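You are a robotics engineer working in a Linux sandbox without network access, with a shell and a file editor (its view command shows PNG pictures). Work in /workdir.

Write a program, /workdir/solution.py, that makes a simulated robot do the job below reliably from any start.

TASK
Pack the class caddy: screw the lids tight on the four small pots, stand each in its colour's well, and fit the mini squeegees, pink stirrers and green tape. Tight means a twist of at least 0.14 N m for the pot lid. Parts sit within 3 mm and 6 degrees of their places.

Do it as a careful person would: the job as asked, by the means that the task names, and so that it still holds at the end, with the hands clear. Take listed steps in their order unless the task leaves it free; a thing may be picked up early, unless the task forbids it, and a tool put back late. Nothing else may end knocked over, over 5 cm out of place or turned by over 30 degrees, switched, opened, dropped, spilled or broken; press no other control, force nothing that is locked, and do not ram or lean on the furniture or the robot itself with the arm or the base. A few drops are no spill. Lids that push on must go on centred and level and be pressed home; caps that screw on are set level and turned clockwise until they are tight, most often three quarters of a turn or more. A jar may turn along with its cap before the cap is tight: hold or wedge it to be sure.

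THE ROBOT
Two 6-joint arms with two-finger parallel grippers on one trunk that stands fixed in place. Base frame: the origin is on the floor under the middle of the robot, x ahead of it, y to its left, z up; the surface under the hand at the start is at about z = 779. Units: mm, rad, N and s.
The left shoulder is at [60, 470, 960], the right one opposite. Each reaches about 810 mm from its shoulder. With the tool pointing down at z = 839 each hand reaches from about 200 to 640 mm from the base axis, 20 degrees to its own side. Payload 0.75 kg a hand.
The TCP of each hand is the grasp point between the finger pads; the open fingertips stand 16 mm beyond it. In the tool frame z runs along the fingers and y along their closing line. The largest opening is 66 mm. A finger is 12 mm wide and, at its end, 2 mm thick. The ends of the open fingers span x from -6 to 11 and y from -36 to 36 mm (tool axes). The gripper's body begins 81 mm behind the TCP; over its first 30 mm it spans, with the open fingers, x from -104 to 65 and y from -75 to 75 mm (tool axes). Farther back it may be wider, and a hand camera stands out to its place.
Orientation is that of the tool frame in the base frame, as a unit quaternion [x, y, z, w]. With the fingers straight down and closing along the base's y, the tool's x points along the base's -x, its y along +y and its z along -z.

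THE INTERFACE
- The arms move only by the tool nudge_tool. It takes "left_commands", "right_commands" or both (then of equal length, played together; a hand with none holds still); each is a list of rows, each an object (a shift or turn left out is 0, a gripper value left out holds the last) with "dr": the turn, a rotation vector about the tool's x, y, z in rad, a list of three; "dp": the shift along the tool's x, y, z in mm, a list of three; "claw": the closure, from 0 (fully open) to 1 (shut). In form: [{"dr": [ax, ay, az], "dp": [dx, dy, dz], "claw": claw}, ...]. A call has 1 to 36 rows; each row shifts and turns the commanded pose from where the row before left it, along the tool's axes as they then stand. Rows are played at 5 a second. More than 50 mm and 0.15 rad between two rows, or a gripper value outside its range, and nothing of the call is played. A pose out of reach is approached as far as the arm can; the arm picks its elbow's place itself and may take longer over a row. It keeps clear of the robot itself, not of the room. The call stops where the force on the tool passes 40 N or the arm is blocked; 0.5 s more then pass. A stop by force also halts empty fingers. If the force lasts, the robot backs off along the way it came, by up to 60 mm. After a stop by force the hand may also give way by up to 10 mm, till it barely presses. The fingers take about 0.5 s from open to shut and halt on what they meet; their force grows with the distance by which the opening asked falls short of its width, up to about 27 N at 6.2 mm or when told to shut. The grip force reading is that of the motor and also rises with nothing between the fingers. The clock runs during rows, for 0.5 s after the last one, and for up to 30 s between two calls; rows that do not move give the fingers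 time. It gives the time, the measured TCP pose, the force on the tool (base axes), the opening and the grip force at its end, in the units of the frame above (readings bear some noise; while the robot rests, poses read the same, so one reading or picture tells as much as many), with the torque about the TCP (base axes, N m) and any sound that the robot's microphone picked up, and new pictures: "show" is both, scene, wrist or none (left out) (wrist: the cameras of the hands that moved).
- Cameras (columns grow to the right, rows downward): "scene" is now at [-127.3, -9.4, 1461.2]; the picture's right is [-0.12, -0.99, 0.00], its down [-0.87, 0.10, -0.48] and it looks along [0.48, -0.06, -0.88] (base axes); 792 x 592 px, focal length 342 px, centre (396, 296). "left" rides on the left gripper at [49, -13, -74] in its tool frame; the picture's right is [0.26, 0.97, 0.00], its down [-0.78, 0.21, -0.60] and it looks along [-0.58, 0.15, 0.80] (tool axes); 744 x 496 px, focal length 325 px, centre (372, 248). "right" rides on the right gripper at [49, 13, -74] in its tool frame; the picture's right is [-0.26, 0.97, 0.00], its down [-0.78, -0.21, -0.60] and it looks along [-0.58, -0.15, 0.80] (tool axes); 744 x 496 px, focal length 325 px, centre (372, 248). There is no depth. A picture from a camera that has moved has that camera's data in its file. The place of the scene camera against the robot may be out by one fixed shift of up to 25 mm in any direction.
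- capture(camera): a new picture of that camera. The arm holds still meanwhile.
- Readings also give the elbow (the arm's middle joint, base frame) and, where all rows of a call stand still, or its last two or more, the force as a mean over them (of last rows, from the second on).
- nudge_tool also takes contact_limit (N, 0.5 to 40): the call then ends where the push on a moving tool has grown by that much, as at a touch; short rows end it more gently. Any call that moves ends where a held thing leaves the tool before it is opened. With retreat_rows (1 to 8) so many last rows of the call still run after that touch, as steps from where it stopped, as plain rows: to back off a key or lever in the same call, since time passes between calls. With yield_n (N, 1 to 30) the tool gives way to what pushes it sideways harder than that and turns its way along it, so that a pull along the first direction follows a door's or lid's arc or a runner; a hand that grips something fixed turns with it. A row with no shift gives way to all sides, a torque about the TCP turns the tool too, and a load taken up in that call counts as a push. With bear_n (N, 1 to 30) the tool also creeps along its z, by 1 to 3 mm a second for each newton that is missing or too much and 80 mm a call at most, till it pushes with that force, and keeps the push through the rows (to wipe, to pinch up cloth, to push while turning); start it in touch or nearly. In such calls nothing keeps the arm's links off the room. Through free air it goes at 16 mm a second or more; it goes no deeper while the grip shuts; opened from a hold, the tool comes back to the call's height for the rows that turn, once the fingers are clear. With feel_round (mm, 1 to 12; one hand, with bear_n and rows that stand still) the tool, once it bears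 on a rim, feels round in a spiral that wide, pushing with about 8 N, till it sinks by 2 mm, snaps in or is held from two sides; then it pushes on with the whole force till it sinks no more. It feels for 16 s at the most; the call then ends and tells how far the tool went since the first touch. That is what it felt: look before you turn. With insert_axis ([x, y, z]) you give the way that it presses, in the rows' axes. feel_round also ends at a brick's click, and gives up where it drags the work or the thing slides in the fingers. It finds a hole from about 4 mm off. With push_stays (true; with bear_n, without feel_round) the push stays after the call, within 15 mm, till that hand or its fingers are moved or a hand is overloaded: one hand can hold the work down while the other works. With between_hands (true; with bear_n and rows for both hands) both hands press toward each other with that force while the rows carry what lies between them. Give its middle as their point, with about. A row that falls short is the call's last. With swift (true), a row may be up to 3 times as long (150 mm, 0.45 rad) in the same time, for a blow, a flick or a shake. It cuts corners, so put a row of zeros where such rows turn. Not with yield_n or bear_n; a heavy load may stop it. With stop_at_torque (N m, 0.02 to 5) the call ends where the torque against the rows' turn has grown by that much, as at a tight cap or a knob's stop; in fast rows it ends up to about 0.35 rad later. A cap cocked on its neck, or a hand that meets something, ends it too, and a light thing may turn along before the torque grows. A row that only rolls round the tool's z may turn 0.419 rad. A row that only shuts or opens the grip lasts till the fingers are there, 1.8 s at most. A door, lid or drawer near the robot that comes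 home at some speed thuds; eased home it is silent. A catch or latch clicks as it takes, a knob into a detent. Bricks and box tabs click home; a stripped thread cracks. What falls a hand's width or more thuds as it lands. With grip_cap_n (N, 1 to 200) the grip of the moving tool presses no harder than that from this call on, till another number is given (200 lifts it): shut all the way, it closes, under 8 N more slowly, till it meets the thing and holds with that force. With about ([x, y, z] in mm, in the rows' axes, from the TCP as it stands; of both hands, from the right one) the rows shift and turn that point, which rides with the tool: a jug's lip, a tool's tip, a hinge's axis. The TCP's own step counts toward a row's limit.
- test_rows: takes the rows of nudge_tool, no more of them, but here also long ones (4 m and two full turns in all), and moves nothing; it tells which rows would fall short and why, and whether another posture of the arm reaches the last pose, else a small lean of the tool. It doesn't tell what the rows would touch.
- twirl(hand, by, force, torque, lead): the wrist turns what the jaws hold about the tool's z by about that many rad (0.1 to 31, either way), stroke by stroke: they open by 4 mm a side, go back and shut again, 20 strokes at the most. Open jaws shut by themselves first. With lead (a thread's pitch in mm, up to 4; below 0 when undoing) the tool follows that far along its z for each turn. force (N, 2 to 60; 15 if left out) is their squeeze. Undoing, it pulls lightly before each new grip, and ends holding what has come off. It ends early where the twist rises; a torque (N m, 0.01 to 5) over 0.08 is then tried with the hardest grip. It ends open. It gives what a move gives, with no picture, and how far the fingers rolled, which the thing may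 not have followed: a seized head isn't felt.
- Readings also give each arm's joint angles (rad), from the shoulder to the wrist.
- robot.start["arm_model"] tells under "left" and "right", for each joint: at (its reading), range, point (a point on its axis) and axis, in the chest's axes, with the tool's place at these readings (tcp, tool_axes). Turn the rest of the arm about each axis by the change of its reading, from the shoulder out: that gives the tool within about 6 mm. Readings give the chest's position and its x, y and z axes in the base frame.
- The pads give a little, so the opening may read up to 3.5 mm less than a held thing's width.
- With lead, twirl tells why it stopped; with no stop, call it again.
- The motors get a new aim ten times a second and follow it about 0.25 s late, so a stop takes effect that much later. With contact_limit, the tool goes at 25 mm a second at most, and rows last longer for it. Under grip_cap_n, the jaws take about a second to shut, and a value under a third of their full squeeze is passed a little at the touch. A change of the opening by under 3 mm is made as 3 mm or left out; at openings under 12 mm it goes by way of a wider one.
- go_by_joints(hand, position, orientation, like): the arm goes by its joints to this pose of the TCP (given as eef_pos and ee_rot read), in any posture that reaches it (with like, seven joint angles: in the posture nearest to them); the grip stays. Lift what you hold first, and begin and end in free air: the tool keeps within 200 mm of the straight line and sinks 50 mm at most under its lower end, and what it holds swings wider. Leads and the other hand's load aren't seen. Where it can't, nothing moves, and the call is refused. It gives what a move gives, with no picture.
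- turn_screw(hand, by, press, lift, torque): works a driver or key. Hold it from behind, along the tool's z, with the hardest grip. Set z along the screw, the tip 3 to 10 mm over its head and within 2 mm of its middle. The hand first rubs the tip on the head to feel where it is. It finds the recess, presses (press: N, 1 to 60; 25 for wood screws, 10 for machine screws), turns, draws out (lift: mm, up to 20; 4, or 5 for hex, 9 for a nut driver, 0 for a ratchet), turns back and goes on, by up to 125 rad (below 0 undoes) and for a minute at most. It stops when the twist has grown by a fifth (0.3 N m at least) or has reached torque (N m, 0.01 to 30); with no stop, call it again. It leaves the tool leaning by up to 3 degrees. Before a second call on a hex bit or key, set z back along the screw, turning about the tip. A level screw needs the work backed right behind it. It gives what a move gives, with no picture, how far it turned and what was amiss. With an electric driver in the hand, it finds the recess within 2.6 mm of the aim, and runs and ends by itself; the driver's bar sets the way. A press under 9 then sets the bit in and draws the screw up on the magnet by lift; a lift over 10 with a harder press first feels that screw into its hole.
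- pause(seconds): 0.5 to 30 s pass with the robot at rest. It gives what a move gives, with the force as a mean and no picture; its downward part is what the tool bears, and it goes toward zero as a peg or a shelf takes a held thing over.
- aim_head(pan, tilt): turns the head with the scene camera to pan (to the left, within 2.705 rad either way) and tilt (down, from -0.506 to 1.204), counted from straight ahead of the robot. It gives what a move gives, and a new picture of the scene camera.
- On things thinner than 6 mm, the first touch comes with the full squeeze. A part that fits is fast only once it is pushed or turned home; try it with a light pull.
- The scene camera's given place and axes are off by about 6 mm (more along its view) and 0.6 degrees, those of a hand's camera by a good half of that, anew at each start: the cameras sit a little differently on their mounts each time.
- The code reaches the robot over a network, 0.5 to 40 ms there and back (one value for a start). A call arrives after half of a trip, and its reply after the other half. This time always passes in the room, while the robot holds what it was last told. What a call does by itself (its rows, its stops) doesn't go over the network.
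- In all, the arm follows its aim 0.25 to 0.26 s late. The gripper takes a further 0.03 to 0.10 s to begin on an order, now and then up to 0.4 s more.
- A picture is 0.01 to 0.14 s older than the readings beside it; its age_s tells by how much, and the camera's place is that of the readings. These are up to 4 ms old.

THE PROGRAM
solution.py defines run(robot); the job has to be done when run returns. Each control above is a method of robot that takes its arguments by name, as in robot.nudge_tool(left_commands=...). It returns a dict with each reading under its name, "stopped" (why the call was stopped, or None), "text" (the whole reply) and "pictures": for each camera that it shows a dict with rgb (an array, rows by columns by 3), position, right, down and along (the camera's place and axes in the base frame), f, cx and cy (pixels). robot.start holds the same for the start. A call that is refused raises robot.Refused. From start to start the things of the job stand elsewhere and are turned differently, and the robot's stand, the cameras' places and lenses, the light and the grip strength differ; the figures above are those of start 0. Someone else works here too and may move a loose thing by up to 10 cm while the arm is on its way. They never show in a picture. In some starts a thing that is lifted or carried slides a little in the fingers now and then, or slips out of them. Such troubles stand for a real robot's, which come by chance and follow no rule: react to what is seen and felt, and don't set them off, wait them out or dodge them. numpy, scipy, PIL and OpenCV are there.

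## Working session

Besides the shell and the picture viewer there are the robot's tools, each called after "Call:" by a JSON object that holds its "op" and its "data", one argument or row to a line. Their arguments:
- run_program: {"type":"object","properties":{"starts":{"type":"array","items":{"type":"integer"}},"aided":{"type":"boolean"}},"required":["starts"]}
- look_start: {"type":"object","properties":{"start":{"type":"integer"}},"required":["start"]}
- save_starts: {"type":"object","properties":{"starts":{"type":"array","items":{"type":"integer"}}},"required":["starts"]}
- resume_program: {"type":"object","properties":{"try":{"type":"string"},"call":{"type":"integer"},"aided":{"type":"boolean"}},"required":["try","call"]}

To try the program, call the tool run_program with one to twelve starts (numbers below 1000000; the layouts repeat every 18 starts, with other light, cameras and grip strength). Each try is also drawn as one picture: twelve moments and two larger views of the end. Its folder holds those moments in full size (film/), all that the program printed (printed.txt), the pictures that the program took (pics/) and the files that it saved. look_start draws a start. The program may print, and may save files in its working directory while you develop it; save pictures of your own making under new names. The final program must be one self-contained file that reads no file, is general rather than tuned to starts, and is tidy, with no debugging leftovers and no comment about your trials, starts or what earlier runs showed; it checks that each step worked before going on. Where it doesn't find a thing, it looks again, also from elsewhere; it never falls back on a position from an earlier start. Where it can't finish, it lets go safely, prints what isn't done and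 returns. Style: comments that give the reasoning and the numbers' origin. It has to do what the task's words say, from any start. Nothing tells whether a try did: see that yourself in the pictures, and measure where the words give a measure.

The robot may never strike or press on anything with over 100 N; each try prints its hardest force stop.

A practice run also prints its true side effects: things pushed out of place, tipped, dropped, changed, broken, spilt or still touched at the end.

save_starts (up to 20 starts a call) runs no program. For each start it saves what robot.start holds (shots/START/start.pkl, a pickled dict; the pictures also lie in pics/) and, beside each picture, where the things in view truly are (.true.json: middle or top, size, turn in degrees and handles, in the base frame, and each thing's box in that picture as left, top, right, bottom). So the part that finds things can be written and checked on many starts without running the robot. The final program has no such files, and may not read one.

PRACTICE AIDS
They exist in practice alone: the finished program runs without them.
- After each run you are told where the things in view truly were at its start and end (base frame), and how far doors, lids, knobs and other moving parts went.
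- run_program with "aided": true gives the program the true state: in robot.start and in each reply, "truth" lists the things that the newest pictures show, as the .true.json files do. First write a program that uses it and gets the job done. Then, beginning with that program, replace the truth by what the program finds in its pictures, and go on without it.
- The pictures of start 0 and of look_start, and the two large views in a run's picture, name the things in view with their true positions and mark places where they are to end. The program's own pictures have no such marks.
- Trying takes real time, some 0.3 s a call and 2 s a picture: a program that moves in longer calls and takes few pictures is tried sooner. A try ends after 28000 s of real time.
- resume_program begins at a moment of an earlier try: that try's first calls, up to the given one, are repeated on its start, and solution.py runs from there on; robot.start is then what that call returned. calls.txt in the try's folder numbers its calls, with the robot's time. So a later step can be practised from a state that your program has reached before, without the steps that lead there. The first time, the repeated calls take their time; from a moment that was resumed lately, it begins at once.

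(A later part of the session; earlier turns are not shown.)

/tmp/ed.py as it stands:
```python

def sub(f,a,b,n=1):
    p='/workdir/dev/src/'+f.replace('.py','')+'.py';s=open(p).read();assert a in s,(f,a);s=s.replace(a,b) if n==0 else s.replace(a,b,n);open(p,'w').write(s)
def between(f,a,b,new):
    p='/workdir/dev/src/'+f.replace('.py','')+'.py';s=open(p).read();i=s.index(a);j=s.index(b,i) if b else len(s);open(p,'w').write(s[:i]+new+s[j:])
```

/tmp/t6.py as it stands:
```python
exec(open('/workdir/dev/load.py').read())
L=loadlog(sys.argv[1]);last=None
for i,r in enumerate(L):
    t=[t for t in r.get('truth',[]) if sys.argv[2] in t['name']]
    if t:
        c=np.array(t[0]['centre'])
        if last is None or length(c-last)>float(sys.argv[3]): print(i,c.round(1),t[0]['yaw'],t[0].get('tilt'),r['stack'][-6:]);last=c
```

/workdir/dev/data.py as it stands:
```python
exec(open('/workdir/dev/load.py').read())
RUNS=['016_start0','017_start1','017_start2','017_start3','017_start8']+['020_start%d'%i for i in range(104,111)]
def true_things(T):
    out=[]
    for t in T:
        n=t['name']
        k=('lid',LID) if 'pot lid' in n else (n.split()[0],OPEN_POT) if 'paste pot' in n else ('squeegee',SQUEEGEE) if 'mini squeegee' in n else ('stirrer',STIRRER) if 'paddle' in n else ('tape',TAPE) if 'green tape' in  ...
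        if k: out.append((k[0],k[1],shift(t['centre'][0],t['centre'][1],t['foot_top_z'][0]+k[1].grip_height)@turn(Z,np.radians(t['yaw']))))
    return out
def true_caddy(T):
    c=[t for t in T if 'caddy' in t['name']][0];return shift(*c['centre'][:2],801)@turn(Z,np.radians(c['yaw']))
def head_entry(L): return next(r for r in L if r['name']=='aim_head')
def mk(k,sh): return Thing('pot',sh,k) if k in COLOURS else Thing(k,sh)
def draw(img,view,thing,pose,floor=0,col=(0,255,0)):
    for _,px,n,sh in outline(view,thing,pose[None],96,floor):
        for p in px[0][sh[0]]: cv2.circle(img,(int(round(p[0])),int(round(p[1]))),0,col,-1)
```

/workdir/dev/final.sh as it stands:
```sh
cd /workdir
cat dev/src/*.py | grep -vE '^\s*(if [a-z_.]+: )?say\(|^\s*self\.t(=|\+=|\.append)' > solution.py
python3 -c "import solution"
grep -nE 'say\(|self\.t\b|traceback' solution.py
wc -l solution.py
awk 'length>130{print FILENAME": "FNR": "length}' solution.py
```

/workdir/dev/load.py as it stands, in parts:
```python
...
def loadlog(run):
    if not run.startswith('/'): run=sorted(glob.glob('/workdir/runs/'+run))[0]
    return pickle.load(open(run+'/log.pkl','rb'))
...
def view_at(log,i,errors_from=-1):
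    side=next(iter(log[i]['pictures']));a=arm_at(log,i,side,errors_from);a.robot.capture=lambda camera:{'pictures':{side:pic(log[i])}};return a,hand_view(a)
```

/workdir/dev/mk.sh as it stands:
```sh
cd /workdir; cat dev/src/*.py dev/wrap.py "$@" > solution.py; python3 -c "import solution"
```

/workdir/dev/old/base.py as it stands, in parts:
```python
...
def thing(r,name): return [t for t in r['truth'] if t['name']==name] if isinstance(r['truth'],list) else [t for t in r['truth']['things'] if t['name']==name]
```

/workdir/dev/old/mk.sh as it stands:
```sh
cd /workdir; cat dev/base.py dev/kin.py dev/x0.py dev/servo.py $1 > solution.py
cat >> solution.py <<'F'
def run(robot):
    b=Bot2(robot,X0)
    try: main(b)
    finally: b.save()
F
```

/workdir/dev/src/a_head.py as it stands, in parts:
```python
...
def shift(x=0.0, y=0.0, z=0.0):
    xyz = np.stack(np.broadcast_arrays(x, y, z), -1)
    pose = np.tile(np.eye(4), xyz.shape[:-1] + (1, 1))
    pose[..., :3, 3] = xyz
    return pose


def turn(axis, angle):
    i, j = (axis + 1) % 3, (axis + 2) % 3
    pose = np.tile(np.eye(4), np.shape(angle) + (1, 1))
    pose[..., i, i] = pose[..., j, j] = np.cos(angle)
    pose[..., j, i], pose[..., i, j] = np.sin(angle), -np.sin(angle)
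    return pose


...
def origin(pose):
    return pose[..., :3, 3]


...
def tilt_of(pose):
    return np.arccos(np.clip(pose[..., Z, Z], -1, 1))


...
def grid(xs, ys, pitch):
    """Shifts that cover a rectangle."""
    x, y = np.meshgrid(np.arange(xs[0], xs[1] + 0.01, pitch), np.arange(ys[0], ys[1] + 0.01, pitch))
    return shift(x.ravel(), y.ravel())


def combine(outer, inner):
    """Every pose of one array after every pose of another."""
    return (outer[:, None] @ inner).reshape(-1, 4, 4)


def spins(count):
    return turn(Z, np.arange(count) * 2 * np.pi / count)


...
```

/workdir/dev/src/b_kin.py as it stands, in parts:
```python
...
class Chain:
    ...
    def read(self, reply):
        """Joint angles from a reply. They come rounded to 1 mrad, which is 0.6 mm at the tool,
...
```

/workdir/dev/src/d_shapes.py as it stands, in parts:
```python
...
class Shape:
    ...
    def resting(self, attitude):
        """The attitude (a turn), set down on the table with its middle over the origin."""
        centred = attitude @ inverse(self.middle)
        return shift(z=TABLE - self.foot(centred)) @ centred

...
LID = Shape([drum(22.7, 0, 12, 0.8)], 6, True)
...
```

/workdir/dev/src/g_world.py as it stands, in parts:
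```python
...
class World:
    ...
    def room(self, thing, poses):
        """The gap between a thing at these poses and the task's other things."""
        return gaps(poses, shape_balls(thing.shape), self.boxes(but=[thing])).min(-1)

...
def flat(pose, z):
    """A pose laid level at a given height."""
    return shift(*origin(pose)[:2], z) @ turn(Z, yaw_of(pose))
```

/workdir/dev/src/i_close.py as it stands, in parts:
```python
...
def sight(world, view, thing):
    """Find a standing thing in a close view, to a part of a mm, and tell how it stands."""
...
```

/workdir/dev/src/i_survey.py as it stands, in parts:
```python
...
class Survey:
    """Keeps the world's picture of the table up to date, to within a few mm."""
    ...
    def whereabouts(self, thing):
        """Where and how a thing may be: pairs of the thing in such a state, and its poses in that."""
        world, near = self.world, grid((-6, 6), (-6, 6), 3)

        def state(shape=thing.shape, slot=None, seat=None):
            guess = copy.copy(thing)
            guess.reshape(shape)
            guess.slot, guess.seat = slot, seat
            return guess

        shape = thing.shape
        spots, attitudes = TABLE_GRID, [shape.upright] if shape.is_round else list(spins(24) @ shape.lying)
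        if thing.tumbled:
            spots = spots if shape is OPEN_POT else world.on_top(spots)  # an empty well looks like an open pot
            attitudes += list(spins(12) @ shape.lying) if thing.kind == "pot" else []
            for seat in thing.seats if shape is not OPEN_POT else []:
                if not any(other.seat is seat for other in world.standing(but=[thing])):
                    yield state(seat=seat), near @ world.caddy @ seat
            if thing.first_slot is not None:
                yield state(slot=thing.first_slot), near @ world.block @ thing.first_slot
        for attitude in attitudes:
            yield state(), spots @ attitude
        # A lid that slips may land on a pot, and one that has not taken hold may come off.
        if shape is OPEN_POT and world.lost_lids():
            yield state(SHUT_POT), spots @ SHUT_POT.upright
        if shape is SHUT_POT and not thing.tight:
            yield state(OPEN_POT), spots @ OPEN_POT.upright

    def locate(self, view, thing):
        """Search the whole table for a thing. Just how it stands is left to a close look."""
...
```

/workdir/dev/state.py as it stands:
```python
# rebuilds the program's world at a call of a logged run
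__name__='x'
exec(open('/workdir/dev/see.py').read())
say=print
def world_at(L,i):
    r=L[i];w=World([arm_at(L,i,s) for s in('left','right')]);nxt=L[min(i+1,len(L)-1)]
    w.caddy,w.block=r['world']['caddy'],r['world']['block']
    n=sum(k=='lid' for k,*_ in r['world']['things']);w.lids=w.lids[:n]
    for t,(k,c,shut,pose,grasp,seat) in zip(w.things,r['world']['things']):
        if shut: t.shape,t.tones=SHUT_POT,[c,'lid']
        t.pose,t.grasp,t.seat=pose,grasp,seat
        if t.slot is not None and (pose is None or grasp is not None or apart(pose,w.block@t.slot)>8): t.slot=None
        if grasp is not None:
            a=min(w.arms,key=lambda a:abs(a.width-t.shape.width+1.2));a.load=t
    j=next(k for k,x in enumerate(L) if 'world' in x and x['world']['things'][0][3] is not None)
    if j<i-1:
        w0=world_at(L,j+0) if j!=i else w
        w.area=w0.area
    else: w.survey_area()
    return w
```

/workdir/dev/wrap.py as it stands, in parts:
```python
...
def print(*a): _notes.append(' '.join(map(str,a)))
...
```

```bash
cd /workdir; grep -n -i -E "drop|lid|SETBACK" runs/058_start17/notes.txt | tail -60 | cut -c1-200; cat dev/see.py | head -50
```

```text
22:[181 330]   tumbled lid [(0.55, [686.0, -232.0, 785.0], 0.0), (0.44, [706.0, -193.0, 802.0], 1.57), (0.44, [706.0, -193.0, 802.0], 1.57), (0.85, [686.0, -212.0, 795.0], 0.83), (0.85, [669.0, -183.0
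24:[194 353] DROP lid [387. 301. 864.]
25:shut the yellow pot for packing: dropped
26:[194 353] SETBACK ['set_lid', 'travel', 'follow', 'send', 'play']
28:[205 371]   tumbled lid [(1.0, [361.0, 324.0, 787.0], 0.0)]
29:[207 376]   tumbled lid [(0.79, [325.0, 246.0, 786.0], 0.0)]
30:[210 380]   tumbled lid [(0.99, [325.0, 246.0, 787.0], 0.0)]
40:[296 528]   tumbled lid [(0.98, [361.0, 325.0, 787.0], 0.0)]
44:[335 602] DROP lid [427. 244. 819.]
45:shut the white pot for packing: dropped
46:[335 602] SETBACK ['set_lid', 'bring', 'put_down', 'travel', 'follow', 'send', 'play']
48:[346 621]   tumbled lid [(1.0, [430.0, 252.0, 786.0], 0.0)]
49:[349 625]   tumbled lid [(0.86, [430.0, 252.0, 786.0], 0.0)]
57:[416 719] SETBACK ['prepare', 'put_down', 'sight_load', 'check_hold']
62:[458 782] DROP lid [521. 256. 847.]
63:shut the blue pot for packing: dropped
64:[458 782] SETBACK ['set_lid', 'travel', 'follow', 'send', 'play']
67:[471 804]   tumbled lid []
68:[482 831]   tumbled lid []
69:shut the blue pot for packing: no lid is in sight
70:[489 846] SETBACK ['set_lid', 'easiest']
73:[503 871]   tumbled lid []
74:shut the blue pot for packing: no lid is in sight
75:[519 905] SETBACK ['set_lid', 'easiest']
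78:[533 933]   tumbled lid []
79:shut the blue pot for packing: no lid is in sight
80:[550 982] SETBACK ['set_lid', 'easiest']
83:[564 1012]   tumbled lid [(0.27, [627.0, -304.0, 819.0], 1.05)]
84:[568 1019]   tumbled lid []
85:[592 1065] DROP red pot [332.  75. 856.]
86:fit a red pot at -90 mm: dropped
87:[592 1065] SETBACK ['run', 'peck_home', 'goes_in', 'aim', 'travel', 'follow', 'send', 'play']
91:[610 1108]   tumbled lid []
92:[615 1120]   tumbled lid []
94:[639 1170] DROP red pot [398.  93. 876.]
95:fit a red pot at -90 mm: dropped
96:[639 1170] SETBACK ['run', 'peck_home', 'goes_in', 'aim', 'travel', 'follow', 'send', 'play']
100:[655 1212]   tumbled lid [(0.3, [303.0, -143.0, 802.0], 1.57), (0.3, [303.0, -143.0, 802.0], 1.57), (0.42, [299.0, -138.0, 820.0], 1.26)]
107:[682 1250]   tumbled lid [(0.34, [303.0, -57.0, 811.0], 1.71)]
108:[691 1265]   tumbled lid [(0.34, [491.0, 385.0, 802.0], 1.58), (0.34, [491.0, 385.0, 802.0], 1.56)]
114:[727 1326]   tumbled lid [(0.5, [673.0, 377.0, 802.0], 1.57), (0.5, [673.0, 377.0, 802.0], 1.57), (0.51, [673.0, 376.0, 807.0], 1.62)]
117:[735 1336] SETBACK ['run', 'peck_home', 'goes_in', 'aim', 'travel', 'follow', 'send', 'play', 'play']
121:[750 1376]   tumbled lid [(0.48, [291.0, 299.0, 785.0], 0.0), (0.63, [316.0, 307.0, 800.0], 0.27)]
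128:[775 1415]   tumbled lid [(0.34, [650.0, 370.0, 802.0], 1.57), (0.34, [650.0, 370.0, 802.0], 1.57), (0.36, [651.0, 369.0, 812.0], 1.66)]
129:[790 1452]   tumbled lid [(0.85, [461.0, -61.0, 797.0], 0.11)]
131:[794 1457] SETBACK ['__init__', 'fetch', 'bring', 'pick', 'seize', 'sight']
142:shut the blue pot for packing: no grip takes the lid to its place
143:[839 1530] SETBACK ['set_lid', 'easiest', 'easiest', '__init__', 'best_route']
146:[849 1550]   tumbled lid [(0.49, [463.0, -62.0, 807.0], 0.0), (0.84, [463.0, -61.0, 799.0], 0.42)]
147:shut the blue pot for packing: no grip takes the lid to its place
148:[849 1550] SETBACK ['set_lid', 'easiest', 'easiest', '__init__', 'best_route']
151:[862 1573]   tumbled lid [(0.82, [463.0, -60.0, 797.0], 0.26)]
152:shut the blue pot for packing: no grip takes the lid to its place
153:[862 1573] SETBACK ['set_lid', 'easiest', 'easiest', '__init__', 'best_route']
156:[876 1600]   tumbled lid [(0.8, [463.0, -60.0, 797.0], 0.07)]
157:shut the blue pot for packing: no grip takes the lid to its place
158:[876 1600] SETBACK ['set_lid', 'easiest', 'easiest', '__init__', 'best_route']
161:[890 1627]   tumbled lid [(0.82, [463.0, -60.0, 797.0], 0.17)]
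162:shut the blue pot for packing: no grip takes the lid to its place
163:[890 1627] SETBACK ['set_lid', 'easiest', 'easiest', '__init__', 'best_route']
# usage: see.py run idx,idx|a-b [scale] [crop]
exec(open('/workdir/dev/data.py').read())
SH={'lid':LID,'tape':TAPE,'squeegee':SQUEEGEE,'stirrer':STIRRER}
def things_of(r):
    out=[]
    for k,c,shut,pose,grasp,seat in r['world']['things']:
        t=Thing(k,SH.get(k) or (SHUT_POT if shut else OPEN_POT),c);t.pose,t.grasp,t.seat=pose,grasp,seat
        if shut: t.tones=[c,'lid']
        out.append(t)
    return out
def see(L,idx,sc=1,crop=None,cols=4):
    T=[]
    for i in idx:
        r=L[i];nxt=next((x for x in L[i+1:] if 'world' in x),r)
        if 'scene' in r['pictures']:
            img=pic(r,'scene')['rgb'][150:400,200:600];img=cv2.resize(img,(744,465),interpolation=cv2.INTER_CUBIC)
        else:
            a,v=view_at(L,i);img=v.rgb.copy()
            for t in things_of(nxt):
                if t.grasp is not None:
                    if abs(a.width-t.shape.width)<5: draw(img,v,t,a.pose@t.grasp)
                elif t.pose is not None and carry(inverse(v.camera)@t.pose,np.zeros((1,3)))[0,2]>40: draw(img,v,t,t.pose,t.floor(),(0,255,255))
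            if nxt['world']['caddy'] is not None:
                px=v.project(MARKS,nxt['world']['caddy'])
                for p in px[v.shows(px)]: cv2.circle(img,(int(round(p[0])),int(round(p[1]))),0,(255,0,255),-1)
            if crop: img=img[crop[1]:crop[3],crop[0]:crop[2]].copy()
        cv2.putText(img,'%d %s'%(i,'.'.join(r['stack'][-3:-1])),(3,14),0,0.5,(255,255,255));T.append(img)
    montage(T,cols,sc=sc)
if __name__=='__main__':
    L=loadlog(sys.argv[1]);idx=[]
    for s in sys.argv[2].split(','):
        a,b=(s.split('-')*2)[:2];idx+=[i for i in range(int(a),min(int(b)+1,len(L))) if L[i]['pictures']]
    sc=float(sys.argv[3]) if len(sys.argv)>3 else 0.6
    crop=eval(sys.argv[4]) if len(sys.argv)>4 else None
    w=(crop[2]-crop[0] if crop else 744)*sc
    see(L,idx,sc,crop,max(1,min(len(idx),int(1850//w))))
```

```bash
cd /workdir; cp -r dev/src dev/old/src_058; cat > /tmp/e1.py <<'EOF'
exec(open('/tmp/ed.py').read())
sub('i_survey','''            attitudes += list(spins(12) @ shape.lying) if thing.kind == "pot" else []
''','''            if shape.is_round:  # a pot rolls on its side; a lid or the tape stays up only by leaning on something
                attitudes += list(spins(12) @ (shape.lying if thing.kind == "pot" else shape.resting(turn(X, 0.9))))
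''')
EOF
python3 /tmp/e1.py; sh dev/mk.sh; cat > /tmp/t7.py <<'EOF'
exec(open('/workdir/dev/state.py').read())
L=loadlog('058_start17')
for i in range(459,570):
    r=L[i]
    if not r['pictures'] or 'scene' in r['pictures']: continue
    w=world_at(L,i);a,v=view_at(L,i)
    lid=w.lids[0];lid.pose=None;lid.tumbled=True;lid.last_pose=shift(521,256,847);lid.grasp=None
    s=Survey(None,w);t0=time.time()
    ok=s.locate(v,lid)
    msg=''
    if ok:
        msg=f'{origin(lid.pose).round()} tilt {tilt_of(lid.pose):.2f}'
        try: sight(w,v,lid);msg+=f' -> {origin(lid.pose).round()} {tilt_of(lid.pose):.2f}'
        except Setback as e: msg+=' '+str(e)
    print(i,r['stack'][-4:-1],ok,msg,'%.1fs'%(time.time()-t0))
EOF
python3 /tmp/t7.py 2>&1 | grep -v tumbled | cut -c1-200; python3 /tmp/t6.py 058_start17 lid 15 | tail -8
```

```text
469 ['update', 'confirm', 'look_down_on'] True [536. 256. 800.] tilt 0.90 -> [534. 244. 804.] 1.07 1.6s
471 ['update', 'confirm', 'look_down_on'] True [600. 420. 800.] tilt 0.90 the lid is not where it was seen 1.5s
473 ['update', 'hand_views', 'look_down_on'] True [464. 560. 800.] tilt 0.90 -> [461. 581. 831.] 1.00 1.6s
475 ['update', 'hand_views', 'look_down_on'] False  0.7s
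477 ['update', 'hand_views', 'look_down_on'] False  0.6s
479 ['update', 'hand_views', 'look_down_on'] True [532. 248. 800.] tilt 0.90 -> [534. 245. 805.] 1.09 1.7s
482 ['update', 'confirm', 'look_down_on'] False  0.3s
484 ['update', 'hand_views', 'look_down_on'] False  1.1s
486 ['update', 'hand_views', 'look_down_on'] True [184.  96. 800.] tilt 0.90 -> [180.  96. 802.] 1.57 1.2s
489 ['update', 'hand_views', 'look_down_on'] False  1.3s
500 ['update', 'confirm', 'look_down_on'] True [532. 248. 800.] tilt 0.90 -> [534. 244. 806.] 1.08 1.5s
503 ['update', 'confirm', 'look_down_on'] False  1.1s
505 ['update', 'hand_views', 'look_down_on'] False  1.2s
508 ['update', 'hand_views', 'look_down_on'] False  0.8s
510 ['update', 'hand_views', 'look_down_on'] True [532. 244. 800.] tilt 0.90 -> [532. 245. 805.] 1.08 1.8s
512 ['update', 'hand_views', 'look_down_on'] True [532. 244. 800.] tilt 0.90 -> [534. 245. 806.] 1.09 1.5s
515 ['update', 'hand_views', 'look_down_on'] True [448. -56. 822.] tilt 0.90 -> [463. -62. 793.] 1.09 1.3s
517 ['update', 'hand_views', 'look_down_on'] True [ 620. -228.  800.] tilt 0.90 the lid is not where it was seen 1.3s
519 ['update', 'hand_views', 'look_down_on'] True [ 624. -224.  800.] tilt 0.90 the lid is not where it was seen 1.5s
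530 ['update', 'confirm', 'look_down_on'] True [532. 248. 800.] tilt 0.90 -> [534. 244. 805.] 1.08 1.3s
533 ['update', 'confirm', 'look_down_on'] True [ 628. -252.  800.] tilt 0.90 the lid is not where it was seen 1.5s
536 ['update', 'hand_views', 'look_down_on'] True [ 628. -228.  800.] tilt 0.90 the lid is not where it was seen 1.5s
539 ['update', 'hand_views', 'look_down_on'] False  0.6s
541 ['update', 'hand_views', 'look_down_on'] True [532. 244. 800.] tilt 0.90 -> [532. 244. 805.] 1.09 1.7s
543 ['update', 'hand_views', 'look_down_on'] True [532. 248. 800.] tilt 0.90 -> [534. 245. 805.] 1.09 1.6s
546 ['update', 'hand_views', 'look_down_on'] False  1.0s
548 ['update', 'hand_views', 'look_down_on'] True [ 620. -260.  800.] tilt 0.90 the lid is not where it was seen 1.5s
550 ['update', 'hand_views', 'look_down_on'] False  0.6s
561 ['update', 'confirm', 'look_down_on'] True [532. 248. 800.] tilt 0.90 -> [534. 244. 807.] 1.10 1.6s
564 ['update', 'confirm', 'look_down_on'] True [ 628. -300.  800.] tilt 0.90 the lid is not where it was seen 1.1s
566 ['update', 'hand_views', 'look_down_on'] True [ 628. -264.  800.] tilt 0.90 the lid is not where it was seen 1.2s
568 ['update', 'confirm', 'look_down_on'] False  0.3s
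266 [345.  48. 922.] -116.0 0 ['tighten', 'travel', 'follow', 'send', 'play', 'play']
285 [327. 197. 832.] -180.0 1 ['put_down', 'travel', 'follow', 'send', 'play', 'play']
287 [326. 198. 816.] 180.0 1 ['put_down', 'slide', 'follow', 'send', 'play', 'play']
709 [328. 197. 874.] 179.0 1 ['aim', 'travel', 'follow', 'send', 'play', 'play']
710 [459.  56. 872.] 133.0 0 ['aim', 'travel', 'follow', 'send', 'play', 'play']
711 [460.  56. 856.] 133.0 0 ['aim', 'travel', 'follow', 'send', 'play', 'play']
713 [459.  56. 837.] 133.0 1 ['goes_in', 'slide', 'follow', 'send', 'play', 'play']
715 [461.  55. 819.] 133.0 0 ['goes_home', 'slide', 'follow', 'send', 'play', 'play']
```

```bash
cd /workdir; cp dev/old/src_058/*.py dev/src/; cat > /tmp/e1.py <<'EOF'
exec(open('/tmp/ed.py').read())
sub('i_survey','''            attitudes += list(spins(12) @ shape.lying) if thing.kind == "pot" else []
''','''            attitudes += list(spins(12) @ shape.lying) if thing.kind == "pot" else []
            if shape is LID and thing.last_pose is not None:  # it may lean on something near where it fell
                round_about = flat(thing.last_pose, 0) @ grid((-80, 80), (-80, 80), 4)
                leaning = combine(round_about, spins(12) @ shape.resting(turn(X, 0.9)))
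                yield state(), leaning[np.abs(world.room(thing, leaning)) < 6]
''')
EOF
python3 /tmp/e1.py; sh dev/mk.sh;python3 /tmp/t7.py 2>&1 | grep -v tumbled | cut -c1-200
```

```text
469 ['update', 'confirm', 'look_down_on'] True [533. 248. 800.] tilt 0.90 -> [534. 244. 806.] 1.08 1.7s
471 ['update', 'confirm', 'look_down_on'] True [276. 480. 785.] tilt 0.00 the lid is not where it was seen 1.2s
473 ['update', 'hand_views', 'look_down_on'] False  0.5s
475 ['update', 'hand_views', 'look_down_on'] False  0.5s
477 ['update', 'hand_views', 'look_down_on'] False  0.5s
479 ['update', 'hand_views', 'look_down_on'] True [533. 248. 800.] tilt 0.90 -> [534. 245. 804.] 1.09 1.5s
482 ['update', 'confirm', 'look_down_on'] False  0.5s
484 ['update', 'hand_views', 'look_down_on'] False  0.5s
486 ['update', 'hand_views', 'look_down_on'] False  0.5s
489 ['update', 'hand_views', 'look_down_on'] False  0.6s
500 ['update', 'confirm', 'look_down_on'] False  0.5s
503 ['update', 'confirm', 'look_down_on'] False  0.6s
505 ['update', 'hand_views', 'look_down_on'] False  0.6s
508 ['update', 'hand_views', 'look_down_on'] False  0.5s
510 ['update', 'hand_views', 'look_down_on'] True [529. 244. 800.] tilt 0.90 -> [532. 245. 804.] 1.08 1.9s
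512 ['update', 'hand_views', 'look_down_on'] True [533. 248. 800.] tilt 0.90 -> [535. 243. 807.] 1.28 1.5s
515 ['update', 'hand_views', 'look_down_on'] False  0.6s
517 ['update', 'hand_views', 'look_down_on'] False  0.5s
519 ['update', 'hand_views', 'look_down_on'] False  0.6s
530 ['update', 'confirm', 'look_down_on'] True [533. 248. 800.] tilt 0.90 -> [534. 244. 805.] 1.08 1.4s
533 ['update', 'confirm', 'look_down_on'] False  0.6s
536 ['update', 'hand_views', 'look_down_on'] False  0.6s
539 ['update', 'hand_views', 'look_down_on'] False  0.5s
541 ['update', 'hand_views', 'look_down_on'] True [529. 244. 800.] tilt 0.90 -> [537. 246. 795.] 0.74 1.8s
543 ['update', 'hand_views', 'look_down_on'] True [533. 248. 800.] tilt 0.90 -> [536. 244. 809.] 1.29 1.5s
546 ['update', 'hand_views', 'look_down_on'] False  0.5s
548 ['update', 'hand_views', 'look_down_on'] False  0.5s
550 ['update', 'hand_views', 'look_down_on'] False  0.5s
561 ['update', 'confirm', 'look_down_on'] True [533. 248. 800.] tilt 0.90 -> [536. 243. 808.] 1.36 1.5s
564 ['update', 'confirm', 'look_down_on'] False  0.5s
566 ['update', 'hand_views', 'look_down_on'] True [ 756. -272.  785.] tilt 0.00 -> [ 749. -270.  802.] 1.57 0.7s
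568 ['update', 'confirm', 'look_down_on'] False  0.5s
```

```bash
cd /workdir; sh dev/final.sh; python3 -m pyflakes solution.py 2>/dev/null || echo "no pyflakes"; python3 - <<'EOF'
import ast,re,collections
src=open('/workdir/solution.py').read()
t=ast.parse(src)
names=collections.Counter(re.findall(r'[A-Za-z_][A-Za-z_0-9]*',re.sub(r'#.*','',src)))
defs=set()
for n in ast.walk(t):
    if isinstance(n,(ast.FunctionDef,ast.ClassDef)): defs.add(n.name)
    if isinstance(n,ast.Name) and isinstance(n.ctx,ast.Store): defs.add(n.id)
    if isinstance(n,ast.Attribute) and isinstance(n.ctx,ast.Store): defs.add(n.attr)
    if isinstance(n,ast.alias): defs.add(n.asname or n.name)
print([d for d in defs if names[d]<2])
# unused locals
for f in ast.walk(t):
    if isinstance(f,ast.FunctionDef):
        st={n.id for n in ast.walk(f) if isinstance(n,ast.Name) and isinstance(n.ctx,ast.Store)}
        ld={n.id for n in ast.walk(f) if isinstance(n,ast.Name) and isinstance(n.ctx,ast.Load)}
        ar={a.arg for a in f.args.args}
        u=(st|ar)-ld-{'_','self'}
        if u: print(f.name,u)
EOF
grep -n -i -E "trial|start [0-9]|earlier run|debug|TODO" solution.py; cp solution.py dev/old/final_059.py; md5sum solution.py
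```

```text
2341 solution.py
no pyflakes
[]
any_grip {'arm', 'grasp'}
lean_cost {'arm'}
66f16295fdfc7d21a86dd80049433263  solution.py
```

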